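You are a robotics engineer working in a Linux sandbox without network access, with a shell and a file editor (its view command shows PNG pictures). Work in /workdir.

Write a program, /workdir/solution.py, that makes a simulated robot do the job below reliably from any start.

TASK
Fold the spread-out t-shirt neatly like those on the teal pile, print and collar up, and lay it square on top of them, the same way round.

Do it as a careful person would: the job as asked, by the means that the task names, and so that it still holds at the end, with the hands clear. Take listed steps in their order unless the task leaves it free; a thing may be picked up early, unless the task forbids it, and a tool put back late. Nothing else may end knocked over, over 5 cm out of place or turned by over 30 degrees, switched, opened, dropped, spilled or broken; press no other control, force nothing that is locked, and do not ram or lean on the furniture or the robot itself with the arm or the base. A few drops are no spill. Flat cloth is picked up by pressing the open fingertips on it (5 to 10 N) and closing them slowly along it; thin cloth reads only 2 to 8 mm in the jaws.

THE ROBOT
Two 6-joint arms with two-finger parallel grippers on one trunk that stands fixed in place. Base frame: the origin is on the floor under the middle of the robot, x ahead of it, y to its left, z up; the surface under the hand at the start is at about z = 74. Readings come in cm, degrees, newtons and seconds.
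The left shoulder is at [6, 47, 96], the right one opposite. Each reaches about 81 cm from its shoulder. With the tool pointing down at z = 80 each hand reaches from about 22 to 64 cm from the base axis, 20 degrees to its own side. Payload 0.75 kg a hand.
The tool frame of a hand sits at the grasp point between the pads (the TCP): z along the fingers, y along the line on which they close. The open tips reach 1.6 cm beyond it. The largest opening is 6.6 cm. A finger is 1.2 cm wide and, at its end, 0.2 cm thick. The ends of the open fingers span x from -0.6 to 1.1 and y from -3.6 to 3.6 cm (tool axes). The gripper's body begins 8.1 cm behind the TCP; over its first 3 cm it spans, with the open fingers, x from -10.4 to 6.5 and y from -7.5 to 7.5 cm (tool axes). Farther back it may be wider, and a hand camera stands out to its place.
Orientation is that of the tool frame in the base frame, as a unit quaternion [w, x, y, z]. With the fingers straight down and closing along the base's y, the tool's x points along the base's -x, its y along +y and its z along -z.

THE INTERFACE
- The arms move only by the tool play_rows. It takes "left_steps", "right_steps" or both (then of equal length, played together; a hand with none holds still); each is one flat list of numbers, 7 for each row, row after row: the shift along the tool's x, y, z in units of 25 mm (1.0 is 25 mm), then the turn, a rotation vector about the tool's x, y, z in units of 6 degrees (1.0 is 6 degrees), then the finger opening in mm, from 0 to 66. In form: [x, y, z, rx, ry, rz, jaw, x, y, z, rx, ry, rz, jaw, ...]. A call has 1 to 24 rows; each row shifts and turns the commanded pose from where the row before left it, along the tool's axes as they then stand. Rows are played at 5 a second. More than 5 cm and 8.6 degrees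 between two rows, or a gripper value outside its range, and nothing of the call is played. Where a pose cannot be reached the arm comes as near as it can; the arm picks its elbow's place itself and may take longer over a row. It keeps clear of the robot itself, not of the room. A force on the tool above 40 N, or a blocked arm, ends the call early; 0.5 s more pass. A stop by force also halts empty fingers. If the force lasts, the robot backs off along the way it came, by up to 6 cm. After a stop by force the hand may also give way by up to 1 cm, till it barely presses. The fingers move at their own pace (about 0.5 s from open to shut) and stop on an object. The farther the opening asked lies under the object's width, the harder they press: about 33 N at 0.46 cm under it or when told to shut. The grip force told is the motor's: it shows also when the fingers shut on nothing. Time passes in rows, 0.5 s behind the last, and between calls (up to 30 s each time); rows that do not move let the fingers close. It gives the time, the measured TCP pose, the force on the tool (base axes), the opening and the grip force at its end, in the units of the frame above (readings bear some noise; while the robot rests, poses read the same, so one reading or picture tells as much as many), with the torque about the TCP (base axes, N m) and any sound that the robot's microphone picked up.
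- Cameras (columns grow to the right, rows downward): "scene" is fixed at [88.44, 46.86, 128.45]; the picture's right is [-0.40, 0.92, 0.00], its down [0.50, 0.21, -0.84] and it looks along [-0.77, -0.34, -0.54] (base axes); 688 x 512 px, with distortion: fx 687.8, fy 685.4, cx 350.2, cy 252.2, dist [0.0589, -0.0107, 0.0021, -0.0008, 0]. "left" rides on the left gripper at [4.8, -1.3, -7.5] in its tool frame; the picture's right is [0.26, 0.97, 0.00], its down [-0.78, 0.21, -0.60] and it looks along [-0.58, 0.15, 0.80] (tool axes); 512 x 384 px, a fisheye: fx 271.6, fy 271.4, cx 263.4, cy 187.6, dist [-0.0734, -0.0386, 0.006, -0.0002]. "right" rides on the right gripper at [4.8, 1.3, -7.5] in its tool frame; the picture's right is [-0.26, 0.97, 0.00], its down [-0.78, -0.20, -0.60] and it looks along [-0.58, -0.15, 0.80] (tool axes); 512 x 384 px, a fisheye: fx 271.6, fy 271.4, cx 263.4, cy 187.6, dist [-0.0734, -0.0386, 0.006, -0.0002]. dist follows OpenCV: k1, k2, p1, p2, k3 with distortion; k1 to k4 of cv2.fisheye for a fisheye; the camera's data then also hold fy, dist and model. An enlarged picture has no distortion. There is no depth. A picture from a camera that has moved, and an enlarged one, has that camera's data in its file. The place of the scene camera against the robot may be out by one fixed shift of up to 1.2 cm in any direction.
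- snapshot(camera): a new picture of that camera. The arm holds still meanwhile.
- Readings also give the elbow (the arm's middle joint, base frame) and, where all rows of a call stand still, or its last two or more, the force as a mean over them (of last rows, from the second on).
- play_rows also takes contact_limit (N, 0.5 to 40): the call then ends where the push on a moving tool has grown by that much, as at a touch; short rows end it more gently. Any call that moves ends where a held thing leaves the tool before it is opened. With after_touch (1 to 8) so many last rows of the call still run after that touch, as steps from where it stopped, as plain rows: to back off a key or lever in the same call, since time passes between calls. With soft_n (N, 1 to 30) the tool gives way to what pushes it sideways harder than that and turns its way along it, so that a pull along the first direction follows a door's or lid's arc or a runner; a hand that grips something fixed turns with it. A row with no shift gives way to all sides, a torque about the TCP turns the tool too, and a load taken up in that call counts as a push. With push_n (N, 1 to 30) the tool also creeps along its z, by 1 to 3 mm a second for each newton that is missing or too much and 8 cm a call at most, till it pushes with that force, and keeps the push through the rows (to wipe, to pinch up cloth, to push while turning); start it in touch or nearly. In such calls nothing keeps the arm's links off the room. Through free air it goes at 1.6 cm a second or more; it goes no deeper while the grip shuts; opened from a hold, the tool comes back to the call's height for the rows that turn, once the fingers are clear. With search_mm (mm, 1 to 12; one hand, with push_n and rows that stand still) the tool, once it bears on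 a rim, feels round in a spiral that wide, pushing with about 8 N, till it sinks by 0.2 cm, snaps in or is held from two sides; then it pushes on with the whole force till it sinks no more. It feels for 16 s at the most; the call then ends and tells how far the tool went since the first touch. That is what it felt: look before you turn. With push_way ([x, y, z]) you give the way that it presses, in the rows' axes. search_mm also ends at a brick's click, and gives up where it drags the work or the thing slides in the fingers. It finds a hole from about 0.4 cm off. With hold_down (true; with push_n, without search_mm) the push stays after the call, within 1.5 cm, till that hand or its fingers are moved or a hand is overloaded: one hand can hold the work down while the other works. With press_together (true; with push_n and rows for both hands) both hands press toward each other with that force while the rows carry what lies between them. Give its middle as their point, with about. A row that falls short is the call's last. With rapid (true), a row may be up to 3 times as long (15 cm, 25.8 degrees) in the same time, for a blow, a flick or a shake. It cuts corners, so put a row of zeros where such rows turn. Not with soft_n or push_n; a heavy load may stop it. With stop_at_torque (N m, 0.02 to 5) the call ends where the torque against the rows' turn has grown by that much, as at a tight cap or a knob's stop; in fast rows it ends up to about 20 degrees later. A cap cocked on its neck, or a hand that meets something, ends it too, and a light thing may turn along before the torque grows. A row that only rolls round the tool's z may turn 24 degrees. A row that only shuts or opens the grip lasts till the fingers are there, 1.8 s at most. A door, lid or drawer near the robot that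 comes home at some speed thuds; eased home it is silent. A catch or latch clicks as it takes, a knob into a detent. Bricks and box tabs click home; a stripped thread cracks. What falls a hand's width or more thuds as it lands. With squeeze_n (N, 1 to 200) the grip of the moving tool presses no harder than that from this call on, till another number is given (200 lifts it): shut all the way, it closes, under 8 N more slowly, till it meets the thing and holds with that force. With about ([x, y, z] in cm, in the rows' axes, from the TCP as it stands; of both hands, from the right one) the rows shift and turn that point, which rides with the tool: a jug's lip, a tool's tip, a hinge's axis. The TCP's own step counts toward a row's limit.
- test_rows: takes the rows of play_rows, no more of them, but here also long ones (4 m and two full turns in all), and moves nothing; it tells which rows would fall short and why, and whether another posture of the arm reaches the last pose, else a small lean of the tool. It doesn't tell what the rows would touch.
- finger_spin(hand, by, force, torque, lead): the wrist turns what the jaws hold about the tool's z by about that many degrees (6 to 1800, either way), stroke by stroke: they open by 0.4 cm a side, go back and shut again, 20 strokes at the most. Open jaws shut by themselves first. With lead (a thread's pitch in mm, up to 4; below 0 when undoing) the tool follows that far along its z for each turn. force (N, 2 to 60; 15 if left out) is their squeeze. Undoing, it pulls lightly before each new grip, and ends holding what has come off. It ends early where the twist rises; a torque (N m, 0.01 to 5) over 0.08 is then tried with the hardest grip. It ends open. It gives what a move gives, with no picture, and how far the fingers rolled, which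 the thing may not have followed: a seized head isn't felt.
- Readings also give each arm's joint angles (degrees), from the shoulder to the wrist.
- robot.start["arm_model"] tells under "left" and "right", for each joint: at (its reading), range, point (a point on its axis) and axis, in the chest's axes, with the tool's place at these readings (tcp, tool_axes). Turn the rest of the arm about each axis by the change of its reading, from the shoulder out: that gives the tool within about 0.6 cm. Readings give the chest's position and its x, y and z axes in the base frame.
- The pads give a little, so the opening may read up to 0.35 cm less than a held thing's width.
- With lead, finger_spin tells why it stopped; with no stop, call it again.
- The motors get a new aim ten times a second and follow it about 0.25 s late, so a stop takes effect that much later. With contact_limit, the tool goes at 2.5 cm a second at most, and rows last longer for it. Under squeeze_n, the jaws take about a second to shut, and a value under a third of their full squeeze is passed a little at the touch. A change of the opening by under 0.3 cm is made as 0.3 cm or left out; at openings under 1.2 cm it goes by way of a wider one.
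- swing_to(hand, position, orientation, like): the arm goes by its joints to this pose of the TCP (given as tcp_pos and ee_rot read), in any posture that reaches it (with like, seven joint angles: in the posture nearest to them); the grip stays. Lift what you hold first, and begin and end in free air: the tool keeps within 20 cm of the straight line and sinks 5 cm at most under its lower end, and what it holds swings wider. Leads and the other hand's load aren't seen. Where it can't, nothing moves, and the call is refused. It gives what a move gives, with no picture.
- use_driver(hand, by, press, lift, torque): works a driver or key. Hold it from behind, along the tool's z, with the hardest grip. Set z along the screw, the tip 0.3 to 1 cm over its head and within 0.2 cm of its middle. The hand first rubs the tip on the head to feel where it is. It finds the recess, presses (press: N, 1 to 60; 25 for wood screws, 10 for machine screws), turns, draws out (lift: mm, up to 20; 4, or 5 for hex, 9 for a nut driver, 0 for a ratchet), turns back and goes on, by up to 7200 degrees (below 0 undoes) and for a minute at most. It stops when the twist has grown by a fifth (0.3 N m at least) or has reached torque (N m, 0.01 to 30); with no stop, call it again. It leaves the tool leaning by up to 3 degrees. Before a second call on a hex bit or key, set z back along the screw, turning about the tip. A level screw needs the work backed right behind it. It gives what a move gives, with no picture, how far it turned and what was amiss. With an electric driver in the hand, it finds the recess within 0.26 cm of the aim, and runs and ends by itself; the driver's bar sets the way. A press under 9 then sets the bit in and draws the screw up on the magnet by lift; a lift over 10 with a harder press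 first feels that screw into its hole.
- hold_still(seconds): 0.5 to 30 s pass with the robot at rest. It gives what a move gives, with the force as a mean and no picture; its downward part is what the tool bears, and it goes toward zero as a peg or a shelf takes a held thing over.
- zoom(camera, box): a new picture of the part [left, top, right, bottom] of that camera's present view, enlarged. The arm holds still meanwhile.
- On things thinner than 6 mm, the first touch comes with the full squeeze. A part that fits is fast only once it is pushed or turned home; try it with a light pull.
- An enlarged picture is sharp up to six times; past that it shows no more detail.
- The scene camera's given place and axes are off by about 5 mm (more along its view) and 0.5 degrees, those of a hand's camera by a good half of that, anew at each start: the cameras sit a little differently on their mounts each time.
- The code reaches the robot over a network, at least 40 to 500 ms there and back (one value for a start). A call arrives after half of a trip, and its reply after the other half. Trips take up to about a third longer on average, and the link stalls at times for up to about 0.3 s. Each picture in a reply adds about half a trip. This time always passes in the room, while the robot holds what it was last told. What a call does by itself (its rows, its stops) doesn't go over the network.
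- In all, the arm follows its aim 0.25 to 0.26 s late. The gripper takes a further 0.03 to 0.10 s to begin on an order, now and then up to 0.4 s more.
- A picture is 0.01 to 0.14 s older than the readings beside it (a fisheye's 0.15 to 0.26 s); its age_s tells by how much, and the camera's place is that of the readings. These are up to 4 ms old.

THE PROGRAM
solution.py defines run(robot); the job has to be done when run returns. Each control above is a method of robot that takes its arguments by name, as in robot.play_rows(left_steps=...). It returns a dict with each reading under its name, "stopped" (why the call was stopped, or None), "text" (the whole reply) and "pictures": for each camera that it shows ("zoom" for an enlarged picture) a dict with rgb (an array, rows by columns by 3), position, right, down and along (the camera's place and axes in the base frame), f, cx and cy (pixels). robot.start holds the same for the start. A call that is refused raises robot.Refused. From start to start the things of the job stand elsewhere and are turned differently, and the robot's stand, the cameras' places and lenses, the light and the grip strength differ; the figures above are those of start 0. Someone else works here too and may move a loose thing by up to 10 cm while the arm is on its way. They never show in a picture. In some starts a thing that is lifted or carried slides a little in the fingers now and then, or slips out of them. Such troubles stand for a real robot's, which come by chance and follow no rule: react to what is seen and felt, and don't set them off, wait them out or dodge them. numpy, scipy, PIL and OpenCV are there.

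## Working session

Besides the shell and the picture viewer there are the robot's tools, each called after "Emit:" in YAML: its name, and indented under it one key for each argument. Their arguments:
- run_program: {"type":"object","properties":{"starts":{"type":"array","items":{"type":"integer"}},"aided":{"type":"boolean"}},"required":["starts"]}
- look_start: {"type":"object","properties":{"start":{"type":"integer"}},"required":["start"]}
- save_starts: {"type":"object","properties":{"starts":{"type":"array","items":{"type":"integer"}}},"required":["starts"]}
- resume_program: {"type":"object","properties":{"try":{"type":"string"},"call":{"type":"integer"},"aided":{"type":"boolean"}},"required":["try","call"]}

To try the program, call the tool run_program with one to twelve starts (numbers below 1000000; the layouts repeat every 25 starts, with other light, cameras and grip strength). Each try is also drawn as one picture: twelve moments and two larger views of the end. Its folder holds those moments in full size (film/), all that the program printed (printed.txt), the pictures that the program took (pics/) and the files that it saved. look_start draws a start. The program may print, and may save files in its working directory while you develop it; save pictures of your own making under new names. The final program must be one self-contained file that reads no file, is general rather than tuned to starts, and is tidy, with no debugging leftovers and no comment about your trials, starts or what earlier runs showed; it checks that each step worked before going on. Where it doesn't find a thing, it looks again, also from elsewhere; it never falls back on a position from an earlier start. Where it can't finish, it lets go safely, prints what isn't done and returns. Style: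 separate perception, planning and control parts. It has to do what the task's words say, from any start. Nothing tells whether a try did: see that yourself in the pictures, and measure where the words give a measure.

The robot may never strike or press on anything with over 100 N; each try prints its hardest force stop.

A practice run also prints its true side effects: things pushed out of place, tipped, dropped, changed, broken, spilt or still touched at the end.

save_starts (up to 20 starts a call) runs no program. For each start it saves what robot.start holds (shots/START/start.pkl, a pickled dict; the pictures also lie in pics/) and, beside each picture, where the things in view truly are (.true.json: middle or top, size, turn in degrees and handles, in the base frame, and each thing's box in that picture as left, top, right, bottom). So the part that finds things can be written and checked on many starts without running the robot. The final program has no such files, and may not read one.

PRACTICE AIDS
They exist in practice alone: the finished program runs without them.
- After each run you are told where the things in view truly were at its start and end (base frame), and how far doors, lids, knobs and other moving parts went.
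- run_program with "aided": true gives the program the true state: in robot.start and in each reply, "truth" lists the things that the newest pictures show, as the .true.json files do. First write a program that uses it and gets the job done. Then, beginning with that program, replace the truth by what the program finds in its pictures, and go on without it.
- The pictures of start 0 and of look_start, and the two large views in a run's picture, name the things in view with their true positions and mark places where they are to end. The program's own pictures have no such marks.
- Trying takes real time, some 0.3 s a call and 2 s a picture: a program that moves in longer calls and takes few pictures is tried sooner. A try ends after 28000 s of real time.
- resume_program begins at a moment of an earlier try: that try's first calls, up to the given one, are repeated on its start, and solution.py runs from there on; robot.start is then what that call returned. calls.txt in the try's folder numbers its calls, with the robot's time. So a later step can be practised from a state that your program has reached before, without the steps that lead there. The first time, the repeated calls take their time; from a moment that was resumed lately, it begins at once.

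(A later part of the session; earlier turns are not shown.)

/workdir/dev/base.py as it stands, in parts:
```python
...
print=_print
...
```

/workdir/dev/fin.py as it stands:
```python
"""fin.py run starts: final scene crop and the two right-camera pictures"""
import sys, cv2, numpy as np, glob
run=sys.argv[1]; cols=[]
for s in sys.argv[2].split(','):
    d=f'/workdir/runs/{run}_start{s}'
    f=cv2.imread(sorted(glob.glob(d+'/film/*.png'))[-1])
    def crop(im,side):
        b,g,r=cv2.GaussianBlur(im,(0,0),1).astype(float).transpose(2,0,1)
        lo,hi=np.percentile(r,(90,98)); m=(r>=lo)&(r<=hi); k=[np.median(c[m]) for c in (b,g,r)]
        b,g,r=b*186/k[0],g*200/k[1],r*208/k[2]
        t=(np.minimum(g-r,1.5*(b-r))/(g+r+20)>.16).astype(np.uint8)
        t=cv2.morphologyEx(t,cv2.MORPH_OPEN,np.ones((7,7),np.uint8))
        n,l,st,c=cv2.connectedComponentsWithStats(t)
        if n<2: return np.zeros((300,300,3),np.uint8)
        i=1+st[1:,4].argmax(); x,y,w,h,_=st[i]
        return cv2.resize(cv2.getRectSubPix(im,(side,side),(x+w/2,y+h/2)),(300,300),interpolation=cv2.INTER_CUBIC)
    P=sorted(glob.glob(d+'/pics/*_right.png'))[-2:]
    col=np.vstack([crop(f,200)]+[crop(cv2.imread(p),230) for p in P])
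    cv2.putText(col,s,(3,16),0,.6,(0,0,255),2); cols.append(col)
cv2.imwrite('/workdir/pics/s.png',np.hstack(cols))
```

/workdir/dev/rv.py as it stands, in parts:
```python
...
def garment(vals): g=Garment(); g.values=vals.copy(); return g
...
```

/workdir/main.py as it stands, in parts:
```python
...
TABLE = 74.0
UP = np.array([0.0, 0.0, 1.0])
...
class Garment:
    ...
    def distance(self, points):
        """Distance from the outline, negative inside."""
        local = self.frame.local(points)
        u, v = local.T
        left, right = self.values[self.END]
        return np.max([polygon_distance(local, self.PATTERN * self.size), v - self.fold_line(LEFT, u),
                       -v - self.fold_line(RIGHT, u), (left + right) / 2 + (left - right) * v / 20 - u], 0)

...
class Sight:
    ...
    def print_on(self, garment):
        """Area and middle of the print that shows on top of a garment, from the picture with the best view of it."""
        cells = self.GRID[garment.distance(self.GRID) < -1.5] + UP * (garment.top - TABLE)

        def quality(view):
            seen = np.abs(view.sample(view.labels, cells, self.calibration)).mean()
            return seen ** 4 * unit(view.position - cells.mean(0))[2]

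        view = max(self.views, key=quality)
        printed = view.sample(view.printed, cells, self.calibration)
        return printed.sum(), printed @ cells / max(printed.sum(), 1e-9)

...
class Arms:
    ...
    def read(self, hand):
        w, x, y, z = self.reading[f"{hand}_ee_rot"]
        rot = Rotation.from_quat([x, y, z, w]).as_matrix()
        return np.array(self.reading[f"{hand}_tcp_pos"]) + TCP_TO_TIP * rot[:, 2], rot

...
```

```bash
cd /workdir && cat src/e_job.py; cat mk.sh; python3 dev/fin.py 032 50,51,52,53,54,55; cp pics/s.png pics/s1.png; python3 dev/fin.py 032 56,57,58,59,60,61; cp pics/s.png pics/s2.png
```

```text
# ---------------------------------------------------------------- the job

class Job:
    TRIES = 3

    def __init__(self, robot):
        self.calibration = Calibration()
        self.arms = Arms(robot, self.calibration)
        self.start_pictures = robot.start["pictures"]
        self.shirt = self.pile = self.sight = None
        self.width = self.length = 0.0

    def look_from(self, viewpoints, cameras=CAMERAS):
        views = []
        for viewpoint in viewpoints:
            self.arms.travel(view_poses(viewpoint))
            views += self.arms.views(cameras)
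        return views

    def well_seen(self):
        return min(self.sight.support(self.shirt, [self.pile]), self.sight.support(self.pile, [self.shirt])) > 0.6

    def survey(self):
        """Find shirt and pile, calibrate the robot on them and take the pile's measures."""
        views = self.arms.views(self.start_pictures, self.start_pictures)
        for _ in range(self.TRIES):
            self.sight = Sight(views + self.look_from(VIEWPOINTS), self.calibration)
            self.shirt = find_spread_shirt(self.sight)
            self.pile = find_pile(self.sight, self.shirt)
            self.sight.fit([self.shirt, self.pile], calibrate=True, scales=(1, .7, .5, .4, .3, .3, .3))
            if self.well_seen():
                _, length, width = self.pile.box()
                self.length, self.width = length + 1.1, width - 1.1
                self.shirt.keep_shape(0)
                self.pile.keep_shape(0)
                return
            views = []
        raise Unfinished("no spread shirt and pile were found")

    def observe(self, *outcomes):
        """Find shirt and pile again, from more places if need be. The shirt is as before or like one of `outcomes`."""
        expected = [(shirt, self.pile) for shirt in (self.shirt, *outcomes)]
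        for viewpoints in (VIEWPOINTS[1:], VIEWPOINTS):
            self.sight = Sight(self.look_from(viewpoints), self.calibration)
            found = [find_again(self.sight, *pair) for pair in expected]
            self.shirt, self.pile = max(found, key=lambda pair: self.sight.cover(pair[0]))
            if self.well_seen():
                return
        raise Unfinished("the shirt doesn't lie as it should")

    def approach(self, poses):
        """Hover over poses. Returns False, with their new places found, if shirt or pile have been moved."""
        self.arms.hover(poses)
        sight, shirt, pile = Sight(self.arms.views(), self.calibration), self.shirt, self.pile
        if min(sight.agreement(shirt, [pile]), sight.agreement(pile, [shirt])) < 0.85:
            self.observe()
            if max(shirt.gap(self.shirt), pile.gap(self.pile)) > 1.2:
                return False
            self.arms.hover(poses)
        return True

    def slide_to(self, station):
        station = clear_of_pile(station, self.shirt, self.pile)
        paths = plan_slide(self.shirt, station)
        if not self.approach({hand: path[0] for hand, path in paths.items()}):
            return
        self.arms.press(paths, force=3, rest=5)
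        start, tips = self.shirt.frame, self.arms.tips()
        holds = {hand: start.local(path[0].tip) for hand, path in paths.items()}
        yaw = yaw_of(tips["left"] - tips["right"]) - yaw_of(holds["left"] - holds["right"])
        self.shirt.place(Frame(tips["right"] - Frame((0, 0), yaw)(*holds["right"]), yaw))
        self.observe()

    def grasp(self, grips):
        """Take the cloth with both hands. If it has moved or a hand misses it, look for it again instead."""
        if not self.approach({hand: grip.pose for hand, grip in grips.items()}):
            return False
        if self.arms.take(grips):
            return True
        self.arms.let_go()
        self.observe()
        return False

    def fold_side(self, side):
        for _ in range(2 * self.TRIES):
            line = fold_line(self.shirt, side, self.width)
            edges = {hand: (u, self.sight.edge(self.shirt.frame, u, side, v))
                     for hand, (u, v) in zip(SideFold.EDGE, np.array(list(SideFold.EDGE.values())) * self.shirt.size)}
            fold = SideFold(self.shirt, side, line, edges)
            if not fold.within_reach():
                self.slide_to(SIDE_STATIONS[side])
            elif self.grasp(fold.grips):
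                arc = fold.carry(self.arms.tips())
                if self.arms.carry(arc):
                    self.arms.follow(fold.release(), trim=(1, 1, 0.7))
                else:
                    self.arms.put_back(arc)
                wanted = np.array([line(0), line(self.shirt.length)])
                self.observe(self.shirt.copy().expect(Garment.SIDE[side], wanted, 3).expect(Garment.HEIGHT, 1.2, 0))
                folds = [self.shirt.values[Garment.SIDE[one]] for one in (LEFT, RIGHT) if self.shirt.is_folded(one)]
                if self.shirt.is_folded(side) and np.max(np.sum(np.subtract(folds, self.width / 2), 0)) < 4.5:
                    return
        raise Unfinished("the side of the shirt could not be folded")

    def fold_across(self):
        for _ in range(2 * self.TRIES):
            fold = FoldAcross(self.shirt, self.length)
            if not fold.within_reach():
                self.slide_to(ACROSS_STATION)
            elif self.grasp(fold.grips):
                if self.arms.carry(fold.lift(), step=3.5):
                    spine = fold.spine(find_hem(Sight(self.arms.views(), self.calibration), fold.drawn(self.shirt)))
                    if self.arms.carry(fold.carry(spine), step=3.5):
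                        self.arms.follow(fold.release(spine), trim=(1, 1, 1))
                        self.check_parcel(spine)
                        return
                self.lay_out(fold)
        raise Unfinished("the shirt could not be folded in half")

    def lay_out(self, fold):
        """Undo a begun fold across: one hand holds the collar where it lay while the empty one pulls the hem out."""
        self.arms.follow(fold.back(9), step=3.5)
        if len(self.arms.empty()) == 1:
            hand, = self.arms.empty()
            path = fold.pull()[hand]
            self.arms.travel({hand: raised(path[0], 7)})
            self.arms.press({hand: path}, force=3, rest=5)
            self.arms.travel({hand: raised(path[-1], 7)})
        self.arms.follow({hand: path for hand, path in fold.back(2).items() if self.arms.holds(hand)})
        self.arms.let_go()
        self.observe()

    def check_parcel(self, spine):
        """The folded shirt has to show its print and be about as large as those on the pile."""
        parcel = folded(self.shirt.size, self.width, self.length, 2.2)
        self.observe(parcel.place(Frame(spine(-parcel.start, 0), spine.yaw)))
        off = np.abs(np.subtract(self.shirt.box()[1:], self.pile.box()[1:])).max()
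        if off > 3.5 or self.sight.print_on(self.shirt)[0] < 0.4 * self.sight.print_on(self.pile)[0]:
            raise Unfinished("the folded shirt isn't like those on the pile")

    def take_up(self):
        """Take the folded shirt by its fold and bring that behind the pile."""
        for _ in range(2 * self.TRIES):
            transfer = Transfer(self.shirt, self.pile)
            if not transfer.within_reach():
                raise Unfinished("the pile lies where both hands cannot bring the shirt onto it")
            if self.grasp(transfer.grips):
                way = transfer.round_the_corner()
                if self.arms.carry(way, step=2.5, at_once=8):
                    return transfer
                self.arms.put_back(way)
                self.observe()
        raise Unfinished("the folded shirt could not be taken up")

    def draw(self, transfer):
        """Draw the shirt over the pile. If a hand loses it, the fold is set down and that hand takes it again."""
        for _ in range(self.TRIES):
            legs = transfer.draw(self.arms.tips())
            if all(self.arms.carry(leg, step=2.5, trim=(1, 1, 0.7), at_once=8) for leg in legs):
                return
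            lowering, grips = transfer.set_down(self.arms.tips())
            self.arms.follow(lowering)
            for hand in self.arms.empty():
                self.arms.let_go([hand])
                if not self.arms.take({hand: grips[hand]}):
                    raise Unfinished("the shirt slipped from a hand over the pile")
        raise Unfinished("the shirt could not be drawn onto the pile")

    def lay_on_pile(self):
        transfer = self.take_up()
        self.draw(transfer)
        release = transfer.release()
        self.arms.follow(release, trim=(1, 1, 0.7))
        self.arms.follow({hand: [raised(path[-1], 8)] for hand, path in release.items()})
        self.check_stack()

    def check_stack(self):
        """The shirt has to cover the pile as the topmost one did, print up, with nothing hanging over."""
        wanted_area, wanted_middle = self.sight.print_on(self.pile)
        self.sight = Sight(self.look_from(viewpoints_over(self.pile), ["right"]), self.calibration)
        overhang, area, middle = measure_stack(self.sight, self.pile)
        if self.sight.cover(self.shirt) > 0 or area < 0.6 * wanted_area:
            raise Unfinished("the shirt doesn't lie print up on the pile")
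        off = max(overhang, np.linalg.norm((middle - wanted_middle)[:2]))
        if off > 2.5:
            raise Unfinished(f"the shirt lies on the pile, but {off:.1f} cm off it")


def run(robot):
    job = Job(robot)
    steps = [("find the shirt and the pile", job.survey),
             ("fold the left side", lambda: job.fold_side(LEFT)),
             ("fold the right side", lambda: job.fold_side(RIGHT)),
             ("fold the shirt in half", job.fold_across),
             ("lay it on the pile", job.lay_on_pile)]
    for number, (_, step) in enumerate(steps):
        try:
            step()
        except (Unfinished, robot.Refused) as reason:
            print(f"Stopped: {reason}. Not done: {', '.join(name for name, _ in steps[number:])}.")
            job.arms.let_go()
            return
    print("The shirt is folded and lies on the pile.")
#!/bin/sh
# mk.sh [final | extra-file]
cd /workdir
cat src/a_head.py src/b_perception.py src/c_planning.py src/d_control.py src/e_job.py > main.py
if [ "$1" = final ]; then cp main.py solution.py; else cat main.py src/z_debug.py $1 > solution.py; fi
python3 -m pyflakes main.py 2>/dev/null; python3 -m py_compile solution.py; awk 'length>120{print FILENAME": "FNR": long"}' main.py
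```

View /workdir/pics/s1.png

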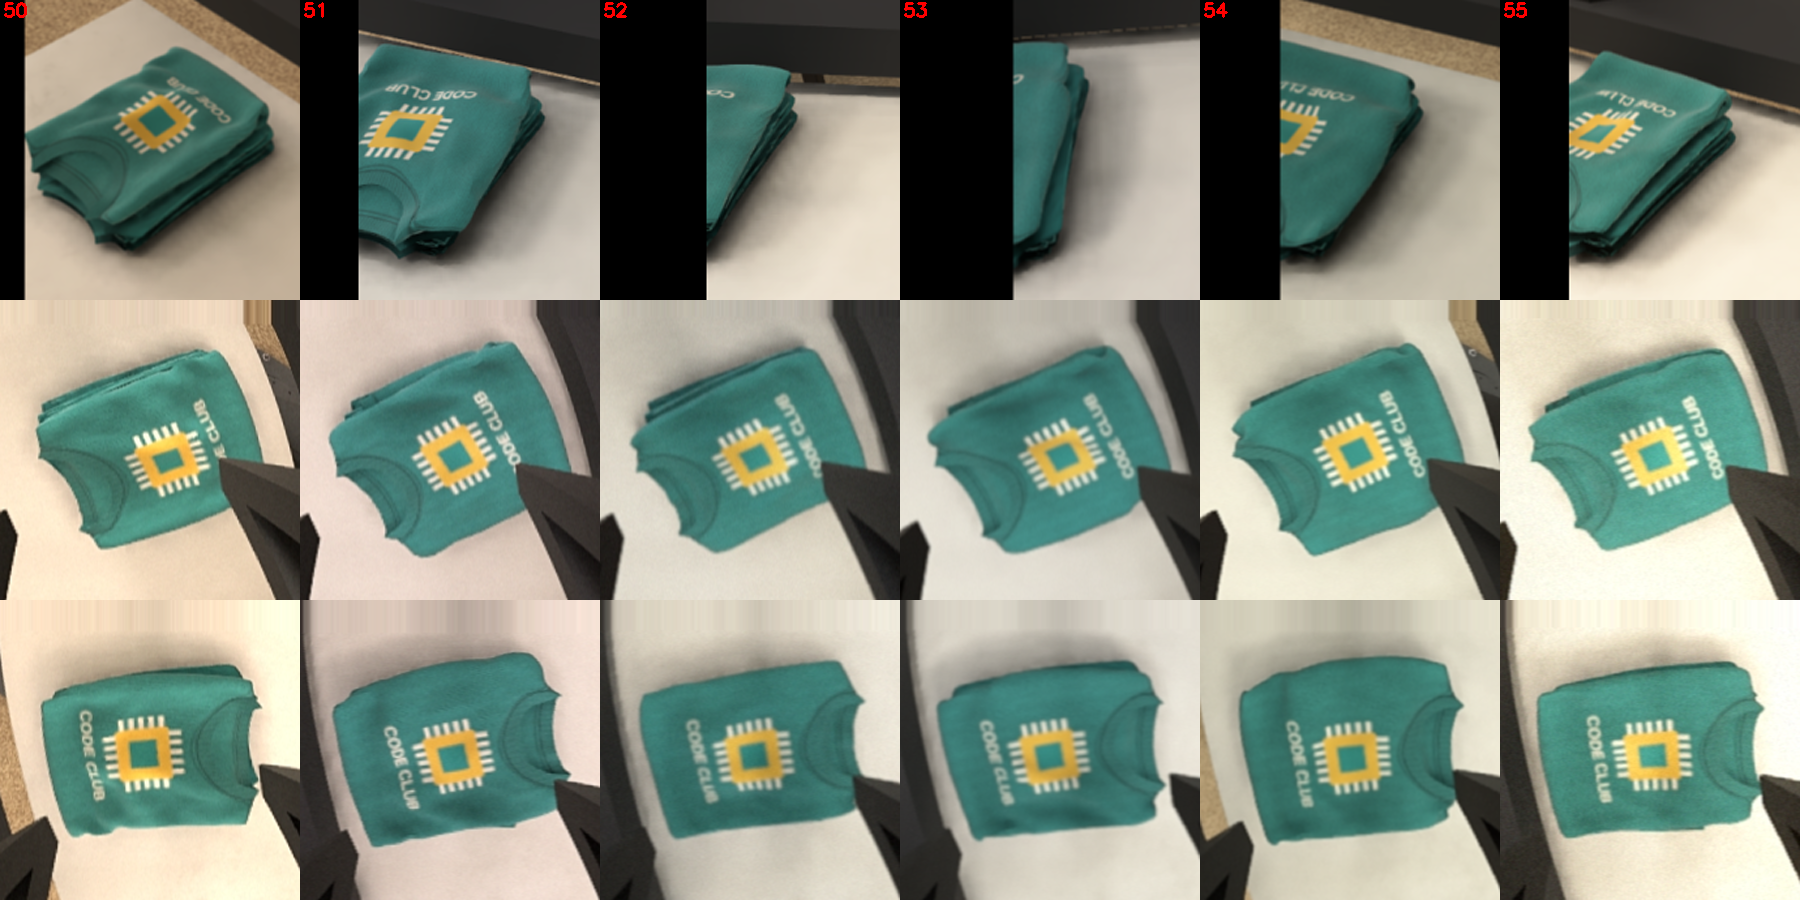

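View /workdir/pics/s2.png

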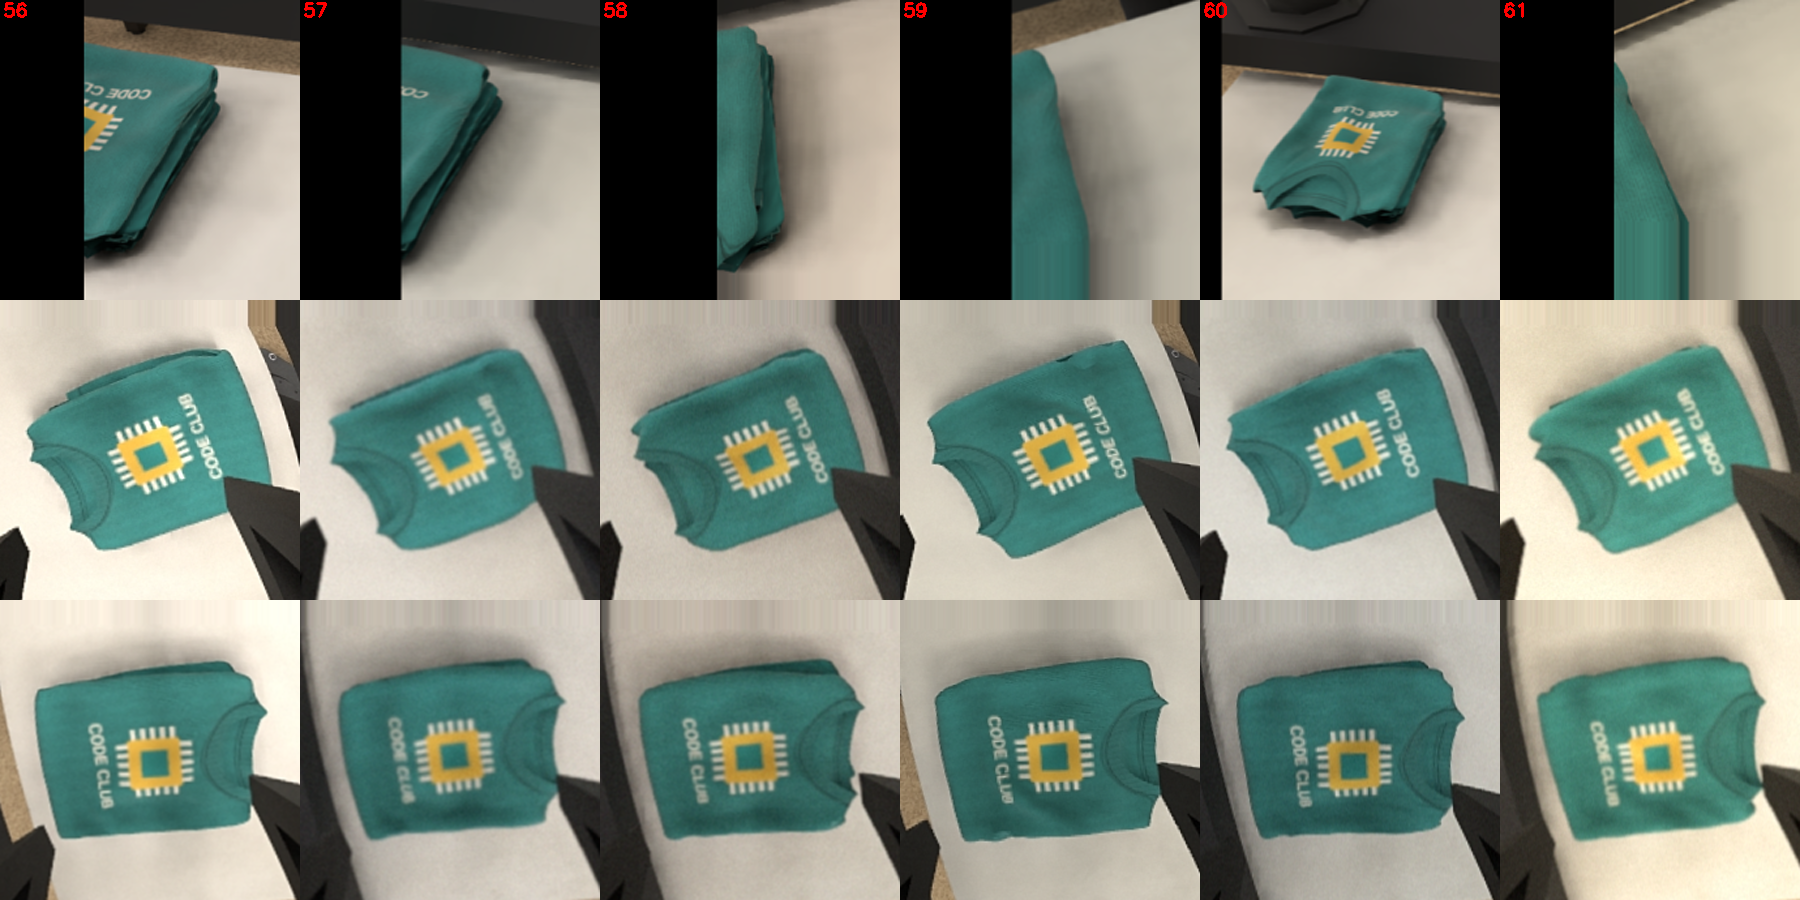

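```bash
cd /workdir && cat dev/pk.py; python3 dev/pk.py 032 50,53,56,57,60,61 0.1; ls runs/032_start60 runs/032_start60/film; cat runs/032_start60/log.txt | tail -40; cat runs/032_start60/printed.txt | tail
```

```text
"""pk.py run starts: strip, package and final pile, large"""
import sys
src=open('/workdir/dev/rv.py').read().split("if __name__")[0]; exec(src)
res=float(sys.argv[3]) if len(sys.argv)>3 else .1; rows=[]
for s in sys.argv[2].split(','):
    st,rec=load(sys.argv[1],s); S=rec['states']; tags=[x[0] for x in S]
    if 'final' not in tags: continue
    f=tags.index('final'); l=len(tags)-1-tags[::-1].index('lifted'); ims=[]
    for i in (l-1,l+1,f):
        tag,n,gv,pv,c,T=S[i]; g=garment(pv if i==f else gv); F=Frame(g.middle,g.frame.yaw); R=15
        if i==l-1: F=Frame(g.frame(32,0),g.frame.yaw)
        z=g.top-.3+(1.5 if i==f else 0)
        im=mosaic([view(x) for x in rec["shots"][(n-2 if i==f else n-6):n]],calib(c),F,(-R,R),(-R,R),z,res)
        for q in F.local(g.outline(1.5)): cv2.circle(im,(int((R-q[1])/res),int((R-q[0])/res)),1,(0,0,255),-1)
        cv2.putText(im,f'{s}:{i} {tag}',(3,14),0,.5,(255,0,0),1); ims.append(im)
    rows.append(np.vstack(ims))
cv2.imwrite('/workdir/pics/s.png',np.hstack(rows))
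runs/032_start60:
calls.txt
film
film.png
log.txt
pics
printed.txt
rec.pkl
solution.py

runs/032_start60/film:
00_0s.png
01_18s.png
02_29s.png
03_53s.png
04_62s.png
05_80s.png
06_91s.png
07_107s.png
08_120s.png
09_138s.png
10_153s.png
11_187s.png
    l p=[44.   8.  75.7] dp=[0.2 0.1 0.1] tilt=10 F=[-5.  4.  8.] op=0.73 g=25.1 q=[43, 48, 0, 73, 8, 51, 106]
    r p=[43.7 -5.6 74.8] dp=[-0.1  0.1 -0.9] tilt=8 F=[-5. -4.  8.] op=0.79 g=19.8 q=[45, 51, 0, 66, 6, 56, 115]
[125 t=163.9 real=1126] pinch<take<grasp rows=1 
    l p=[43.6  8.4 75.8] dp=[-0.4  0.2 -1.5] tilt=9 F=[ 1. -3.  1.] op=0.73 g=25.0 q=[43, 48, 0, 73, 8, 53, 106]
    r p=[43.3 -6.2 75.4] dp=[-0.6 -0.1 -1.9] tilt=7 F=[ 4.  6. -1.] op=0.73 g=19.4 q=[45, 50, 0, 67, 6, 58, 115]
[126 t=166.2 real=1160] carry<take_up<lay_on_pile rows=8 
    l p=[44.9 -6.8 84.5] dp=[-0.2  0.1 -0.6] tilt=23 F=[ 0. -1.  1.] op=0.73 g=24.5 q=[52, 59, 0, 37, 7, 62, 118]
    r p=[ 45.5 -21.4  83.6] dp=[-0.2 -0.2 -1.5] tilt=7 F=[ 5.  4. -1.] op=0.73 g=18.4 q=[29, 29, 0, 89, 8, 59, 96]
[127 t=167.7 real=1181] carry<take_up<lay_on_pile rows=4 
    l p=[ 45.  -15.4  83.7] dp=[-0.4  0.2 -1.4] tilt=42 F=[-4.  4.  2.] op=0.73 g=24.3 q=[56, 65, 0, 33, 9, 39, 120]
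    r p=[ 45.7 -29.9  83.9] dp=[-0.4  0.1 -1.2] tilt=8 F=[ 4.  2. -1.] op=0.73 g=18.3 q=[19, 23, 0, 98, 9, 58, 85]
[128 t=169.8 real=1220] carry<<genexpr><draw rows=7 
    l p=[ 33.4 -20.2  83.1] dp=[-0.3  0.3 -3. ] tilt=38 F=[  4. -11.  -1.] op=0.73 g=24.2 q=[66, 65, 0, 32, 5, 43, 133]
    r p=[ 34.1 -34.8  85.2] dp=[-0.1 -0.  -0.7] tilt=8 F=[ 4.  3. -2.] op=0.73 g=18.9 q=[17, 2, 0, 127, 10, 50, 81]
[129 t=171.3 real=1248] carry<<genexpr><draw rows=4 
    l p=[ 28.8 -20.3  82.6] dp=[ 0.1  0.5 -1.7] tilt=36 F=[ 1. -4. -0.] op=0.69 g=24.1 q=[67, 64, 0, 34, 16, 48, 127]
    r p=[ 29.4 -34.8  82.8] dp=[ 0.2 -0.  -0.1] tilt=12 F=[-1.  1.  1.] op=0.73 g=18.3 q=[18, 3, 0, 133, 13, 50, 80]
[130 t=172.5 real=1270] carry<<genexpr><draw rows=3 
    l p=[ 25.7 -20.7  80.8] dp=[ 0.3  0.4 -1.2] tilt=34 F=[-0.  2.  0.] op=0.69 g=23.8 q=[69, 66, 0, 33, 17, 50, 130]
    r p=[ 26.1 -35.   80.6] dp=[ 0.1 -0.  -0.3] tilt=14 F=[ 2.  0. -0.] op=0.73 g=18.5 q=[20, 3, 0, 139, 15, 46, 79]
[131 t=173.6 real=1289] carry<<genexpr><draw rows=2 
    l p=[ 24.6 -20.7  80.5] dp=[ 0.4  0.4 -1.1] tilt=33 F=[ 2. -4.  1.] op=0.69 g=24.0 q=[70, 66, 0, 32, 17, 51, 131]
    r p=[ 25.  -35.1  80.6] dp=[ 0.  -0.2 -0.4] tilt=14 F=[ 4.  2. -2.] op=0.73 g=17.9 q=[21, 2, 0, 141, 16, 46, 79]
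[132 t=175.2 real=1319] lay_on_pile<run rows=4 
    l p=[ 24.4 -20.7  80. ] dp=[ 0.3  0.3 -1.3] tilt=33 F=[ 2. -5.  4.] op=2.81 g=0.2 q=[70, 66, 0, 34, 17, 49, 131]
    r p=[ 25.  -35.   80.5] dp=[-0.  -0.1 -0.3] tilt=14 F=[1. 0. 1.] op=2.81 g=0.0 q=[21, 2, 0, 141, 16, 45, 79]
[133 t=176.3 real=1335] lay_on_pile<run rows=2 
    l p=[ 24.3 -20.1  85. ] dp=[-0.2  0.7 -3.5] tilt=32 F=[-1. -2. -3.] op=2.81 g=0.0 q=[70, 62, 0, 32, 16, 56, 132]
    r p=[ 24.6 -35.2  87.5] dp=[-0.5 -0.2 -1. ] tilt=14 F=[ 1.  0. -2.] op=2.81 g=0.0 q=[21, -9, 0, 136, 12, 62, 85]
[134 t=181.3 real=1344] travel<look_from<check_stack rows=22 
    l p=[ 28.2  21.4 109.1] dp=[ 0.2 -0.6 -0.9] tilt=1 F=[ 2. -4.  0.] op=6.4 g=0.0 q=[49, -1, 0, 83, 0, 99, 47]
    r p=[ 33.4 -35.3 105.2] dp=[-0.2 -0.2 -0.7] tilt=3 F=[-2. -1. -2.] op=6.6 g=0.0 q=[24, -10, 0, 99, -1, 92, -50]
[136 t=186.9 real=1351] travel<look_from<check_stack rows=24 
    l p=[ 28.4  21.7 109.1] dp=[ 0.3 -0.3 -1. ] tilt=2 F=[ 1. -2. -1.] op=6.4 g=0.0 q=[49, 0, 0, 83, 0, 99, 46]
    r p=[ 33.6 -21.4 105.4] dp=[-0.  -0.3 -0.5] tilt=3 F=[-2. -1. -2.] op=6.6 g=0.1 q=[44, 4, 0, 82, -2, 95, 128]
STATE final shots=71 pose=[19.7  0.6 -0. ] size=0.994 h=2.6 folds=[ 9.3  9.   8.4  8.  22.  22.3] sup=0.00/0.72 miss=0.0..0.0 pile=[ 33.6 -28.1] 2.5
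   PARCEL at [41.9  1.1] yaw 0.0 L=22.7 W=17.4 out=inf print=0
   STACK out 1.6 print 54 [ 9.9 -0.6]
STATE end shots=71 pose=[19.7  0.6 -0. ] size=0.994 h=2.6 folds=[ 9.3  9.   8.4  8.  22.  22.3] sup=0.00/0.72 miss=0.0..0.0 pile=[ 33.6 -28.1] 2.5
   PARCEL at [41.9  1.1] yaw 0.0 L=22.7 W=17.4 out=inf print=0
The shirt is folded and lies on the pile.
```

View /workdir/pics/s.png

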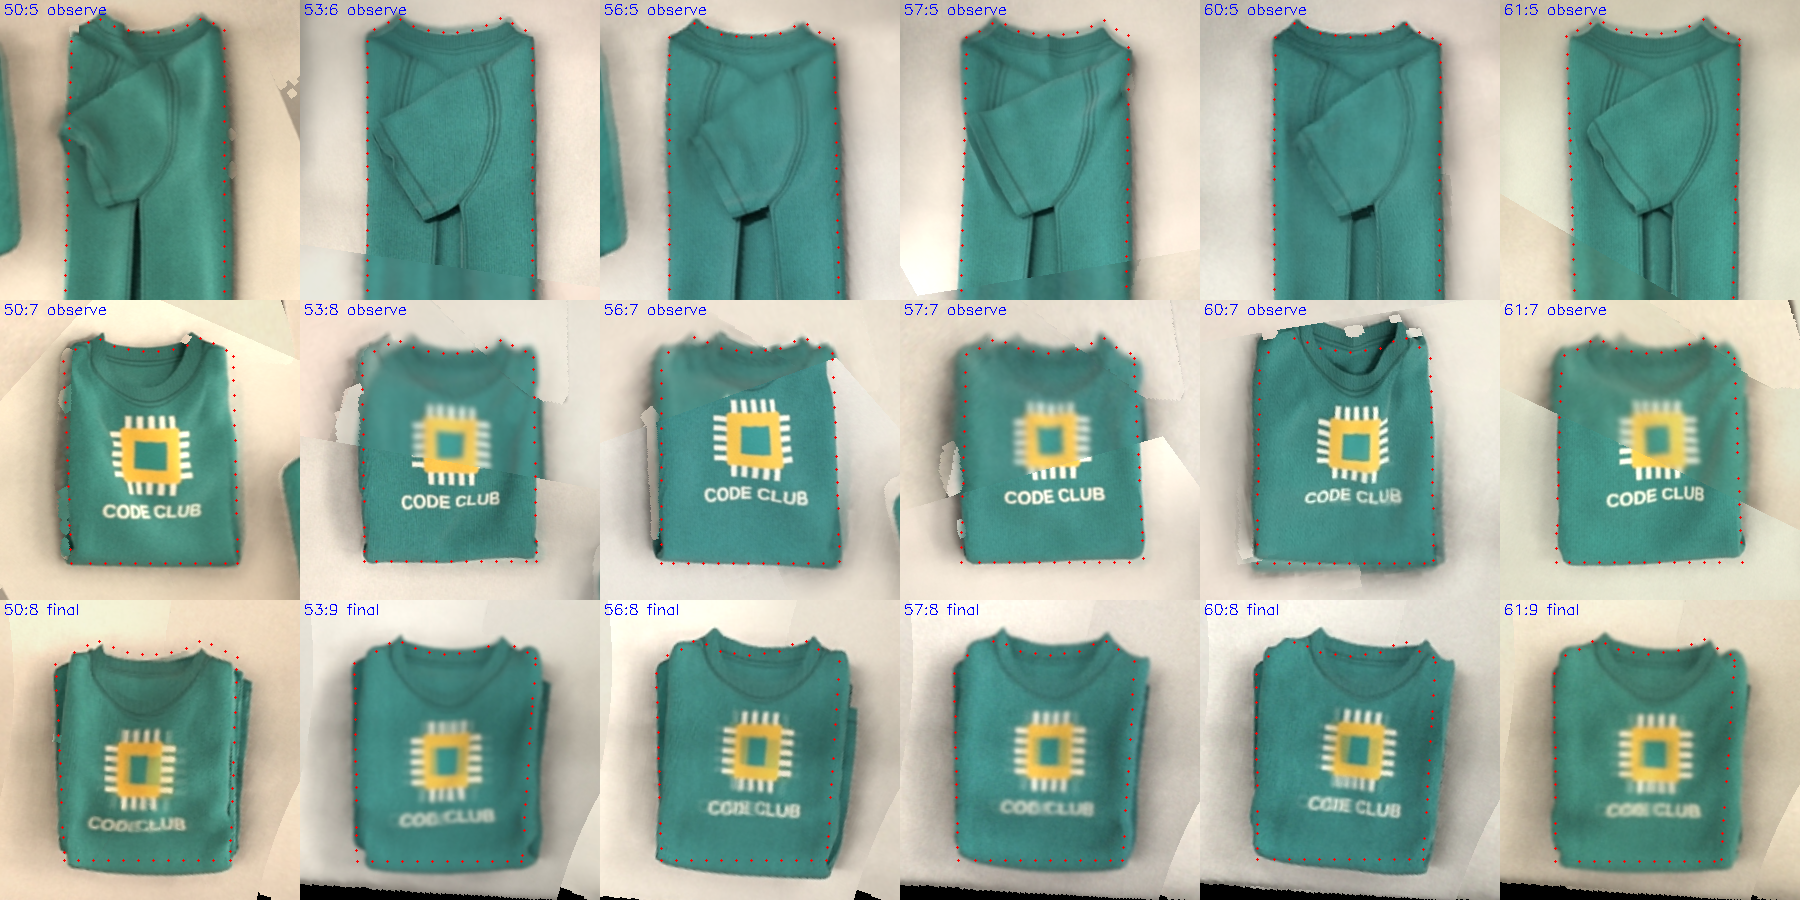

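```bash
cd /workdir && ./mk.sh final && python3 - <<'E'
import ast,re,collections
src=open('main.py').read(); t=ast.parse(src)
names=set()
for n in ast.walk(t):
    if isinstance(n,(ast.FunctionDef,ast.ClassDef)): names.add(n.name)
    if isinstance(n,ast.Name) and isinstance(n.ctx,ast.Store): names.add(n.id)
    if isinstance(n,ast.Attribute) and isinstance(n.ctx,ast.Store): names.add(n.attr)
    if isinstance(n,ast.arg): names.add(n.arg)
used=collections.Counter()
for n in ast.walk(t):
    if isinstance(n,ast.Name) and isinstance(n.ctx,ast.Load): used[n.id]+=1
    if isinstance(n,ast.Attribute) and isinstance(n.ctx,ast.Load): used[n.attr]+=1
print([x for x in sorted(names) if not used[x]])
E
grep -n "HEM_CORNER\|SLEEVE_CORNER" src/* dev/*.py | head; cat dev/mock.py | head -80
```

```text
['HEM_CORNER', 'SLEEVE_CORNER', '_', '__call__', '__init__']
src/b_perception.py:97:    HEM_CORNER, SLEEVE_CORNER, LENGTH = HALF[0], HALF[3], HALF[:, 0].max()
import sys,pickle,os; sys.path.insert(0,'/workdir/dev'); os.makedirs('/tmp/mock',exist_ok=True); os.chdir('/tmp/mock')
src=open('/workdir/solution.py').read(); exec(src)
import base as B
def orth(M): u,_,vt=np.linalg.svd(M); return u@vt
MP={'left':np.array([4.8,-1.3,-7.5]),'right':np.array([4.8,1.3,-7.5])}
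MR={'left':orth(np.array([[.26,.97,0],[-.78,.21,-.6],[-.58,.15,.8]]).T),'right':orth(np.array([[-.26,.97,0],[-.78,-.2,-.6],[-.58,-.15,.8]]).T)}
ST=pickle.load(open('/workdir/runs/006_start0/shots.pkl','rb'))[0]
BOX=np.array([(x,y,z) for x in np.linspace(-10.4,6.5,8) for y in np.linspace(-7.5,7.5,7) for z in (-8.1,-11.1,-15)])
class Mock:
    class Refused(Exception): pass
    def __init__(s,shirt,pile):
        s.p={h:np.array(ST[h+'_tcp_pos'],float) for h in HANDS}; s.R={h:B.qmat(ST[h+'_ee_rot']) for h in HANDS}; s.j={h:66 for h in HANDS}; s.t=0; s.shirt=shirt; s.pile=pile; s.held={h:0 for h in HANDS}; s.n=0
        s.start=s.read(); s.start['pictures']={c:s.pic(c) for c in ST['pictures']}
    def read(s):
        r={'stopped':None,'text':'','time_s':s.t}
        for h in HANDS:
            q=Rotation.from_matrix(s.R[h]).as_quat(); J=B.ik(h,s.p[h]+1.6*s.R[h][:,2],s.R[h])
            r.update({h+'_tcp_pos':list(s.p[h]),h+'_ee_rot':[q[3],*q[:3]],h+'_opening':max(s.j[h]/10,s.held[h]),h+'_force':[0,0,0],h+'_grasp_force':30,h+'_joint angles':[0]*6 if J is None else J})
        return r
    def pic(s,c):
        p=dict(ST['pictures'][c])
        if c in HANDS:
            M=s.R[c]@MR[c]; p.update(position=s.p[c]+s.R[c]@MP[c],right=M[:,0],down=M[:,1],along=M[:,2])
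        H,W=p['rgb'].shape[:2]; uv=np.stack(np.meshgrid(np.arange(0,W,2.)+.5,np.arange(0,H,2.)+.5),-1).reshape(-1,1,2)
        K=np.array([[p['f'],0,p['cx']],[0,p['fy'],p['cy']],[0,0,1]]); xy=(cv2.fisheye.undistortPoints if c in HANDS else cv2.undistortPoints)(uv,K,np.array(p['dist'],float)).reshape(-1,2)
        d=np.c_[xy,np.ones(len(xy))]@np.array([p['right'],p['down'],p['along']]); d[:,2]=np.minimum(d[:,2],-.01); o=np.tile(p['position'],(len(d),1))
        j=_JOB[0] if _JOB else None; g=j.shirt if j and j.width else s.shirt
        m=np.minimum(g.miss(o,d),s.pile.miss(o,d))<0; im=np.where(m[:,None],[35,120,110],[200,198,195])
        if j and j.width and g.start>0: im[np.linalg.norm(strike(o,d,g.top)[:,:2]-g.middle[:2],axis=1)<4]=[240,200,80]
        im[np.linalg.norm(strike(o,d,s.pile.top)[:,:2]-s.pile.middle[:2]+(2,0),axis=1)<4]=[240,200,80]
        im=cv2.resize(im.reshape(H//2,W//2,3).astype(np.uint8),(W,H))
        if c in HANDS: im[ST['pictures'][c]['rgb'].max(2)<60]=20
        p['rgb']=im; return p
    def snapshot(s,camera): return {'pictures':{camera:s.pic(camera)}}
    def play_rows(s,**k):
        s.n+=1; n=max(len(k.get(h+'_steps',[])) for h in HANDS)//7; assert 1<=n<=24; w=set(); s.t+=n/5+.5; gap=99; low=99
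        for i in range(n):
            for h in HANDS:
                if h+'_steps' not in k: continue
                r=np.array(k[h+'_steps'][7*i:7*i+7]); assert np.linalg.norm(r[:3])<=2 and np.linalg.norm(r[3:6])*6<=8.6 and 0<=r[6]<=66
                s.p[h]=s.p[h]+s.R[h]@r[:3]*2.5; s.R[h]=s.R[h]@turn(r[3:6]*6)
                if r[6]>0: s.held[h]=0
                elif s.j[h]>0 and 'push_n' in k: s.held[h]=.3
                s.j[h]=r[6]; tip=s.p[h]+1.6*s.R[h][:,2]; q=B.ik(h,tip,s.R[h])
                if q is None or q[1]>69 or q[4]>124 or abs(q[5])>170 or tip[0]<22: w.add(f'{h} limit {tip.round(0)}')
            a,b=[s.p[h]+BOX@s.R[h].T for h in HANDS]; gap=min(gap,np.linalg.norm(a[:,None]-b,axis=2).min()); ab=np.r_[a,b]
            low=min(low,(ab[:,2]-np.where(s.pile.distance(ab)<1,s.pile.top,74)).min())
        if w or gap<3 or low<3.5: print('call',s.n,'gap %.1f low %.1f'%(gap,low),list(w)[:2],s.p['left'].round(0),s.p['right'].round(0))
        return s.read()
_obs=Job.observe
def _o(j,*a):
    if a: j.shirt=a[-1].copy()
    _obs(j,*a)
Job.observe=_o
for sh,pl in (((25,14,8),(38.1,-22.5)),((18.5,20,-6),(33.1,-27.5))):
    _JOB.clear(); pile=folded(1,17.8,22,3.9); pile.place(Frame((pl[0]-(pile.start+pile.length)/2,pl[1]),0))
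    m=Mock(Garment().place(Frame(sh[:2],sh[2])),pile); run(m); print('time',m.t,'calls',m.n)
```

```bash
cd /workdir && python3 - <<'E'
p='src/b_perception.py'; s=open(p).read()
s=s.replace("    HEM_CORNER, SLEEVE_CORNER, LENGTH = HALF[0], HALF[3], HALF[:, 0].max()\n","    LENGTH = HALF[:, 0].max()\n")
s=s.replace("""        cells = self.GRID[garment.distance(self.GRID) < -1.5] + UP * (garment.top - TABLE)

""","""        cells = self.GRID[garment.distance(self.GRID) < -1.5] + UP * (garment.top - TABLE)
        if not len(cells):
            return 0.0, garment.middle

""")
open(p,'w').write(s)
E
./mk.sh && python3 dev/mock.py 2>&1 | tail -12; ./mk.sh final; diff main.py solution.py && wc -l solution.py
```

```text
call 49 gap 0.4 low 7.9 [] [55.  9. 80.] [56. -7. 80.]
call 54 gap 0.7 low 11.8 [] [40.  8. 84.] [41. -7. 84.]
call 55 gap 0.7 low 5.4 [] [40.  8. 77.] [41. -7. 77.]
call 56 gap 0.7 low 5.0 [] [41.  8. 77.] [42. -7. 77.]
call 57 gap 0.7 low 6.8 [] [41.  8. 79.] [42. -7. 79.]
call 58 gap 0.7 low 8.3 [] [41.  8. 86.] [42. -7. 86.]
call 59 gap 0.7 low 5.4 [] [41.  8. 77.] [42. -7. 77.]
call 60 gap 0.7 low 5.0 [] [42.  8. 77.] [42. -7. 77.]
call 61 gap 0.7 low 6.8 [] [42.  8. 79.] [42. -7. 79.]
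call 62 gap 0.7 low 8.0 [] [45. -3. 87.] [ 46. -19.  87.]
Stopped: the shirt doesn't lie print up on the pile. Not done: lay it on the pile.
time 170.80000000000004 calls 72
1207 solution.py
```

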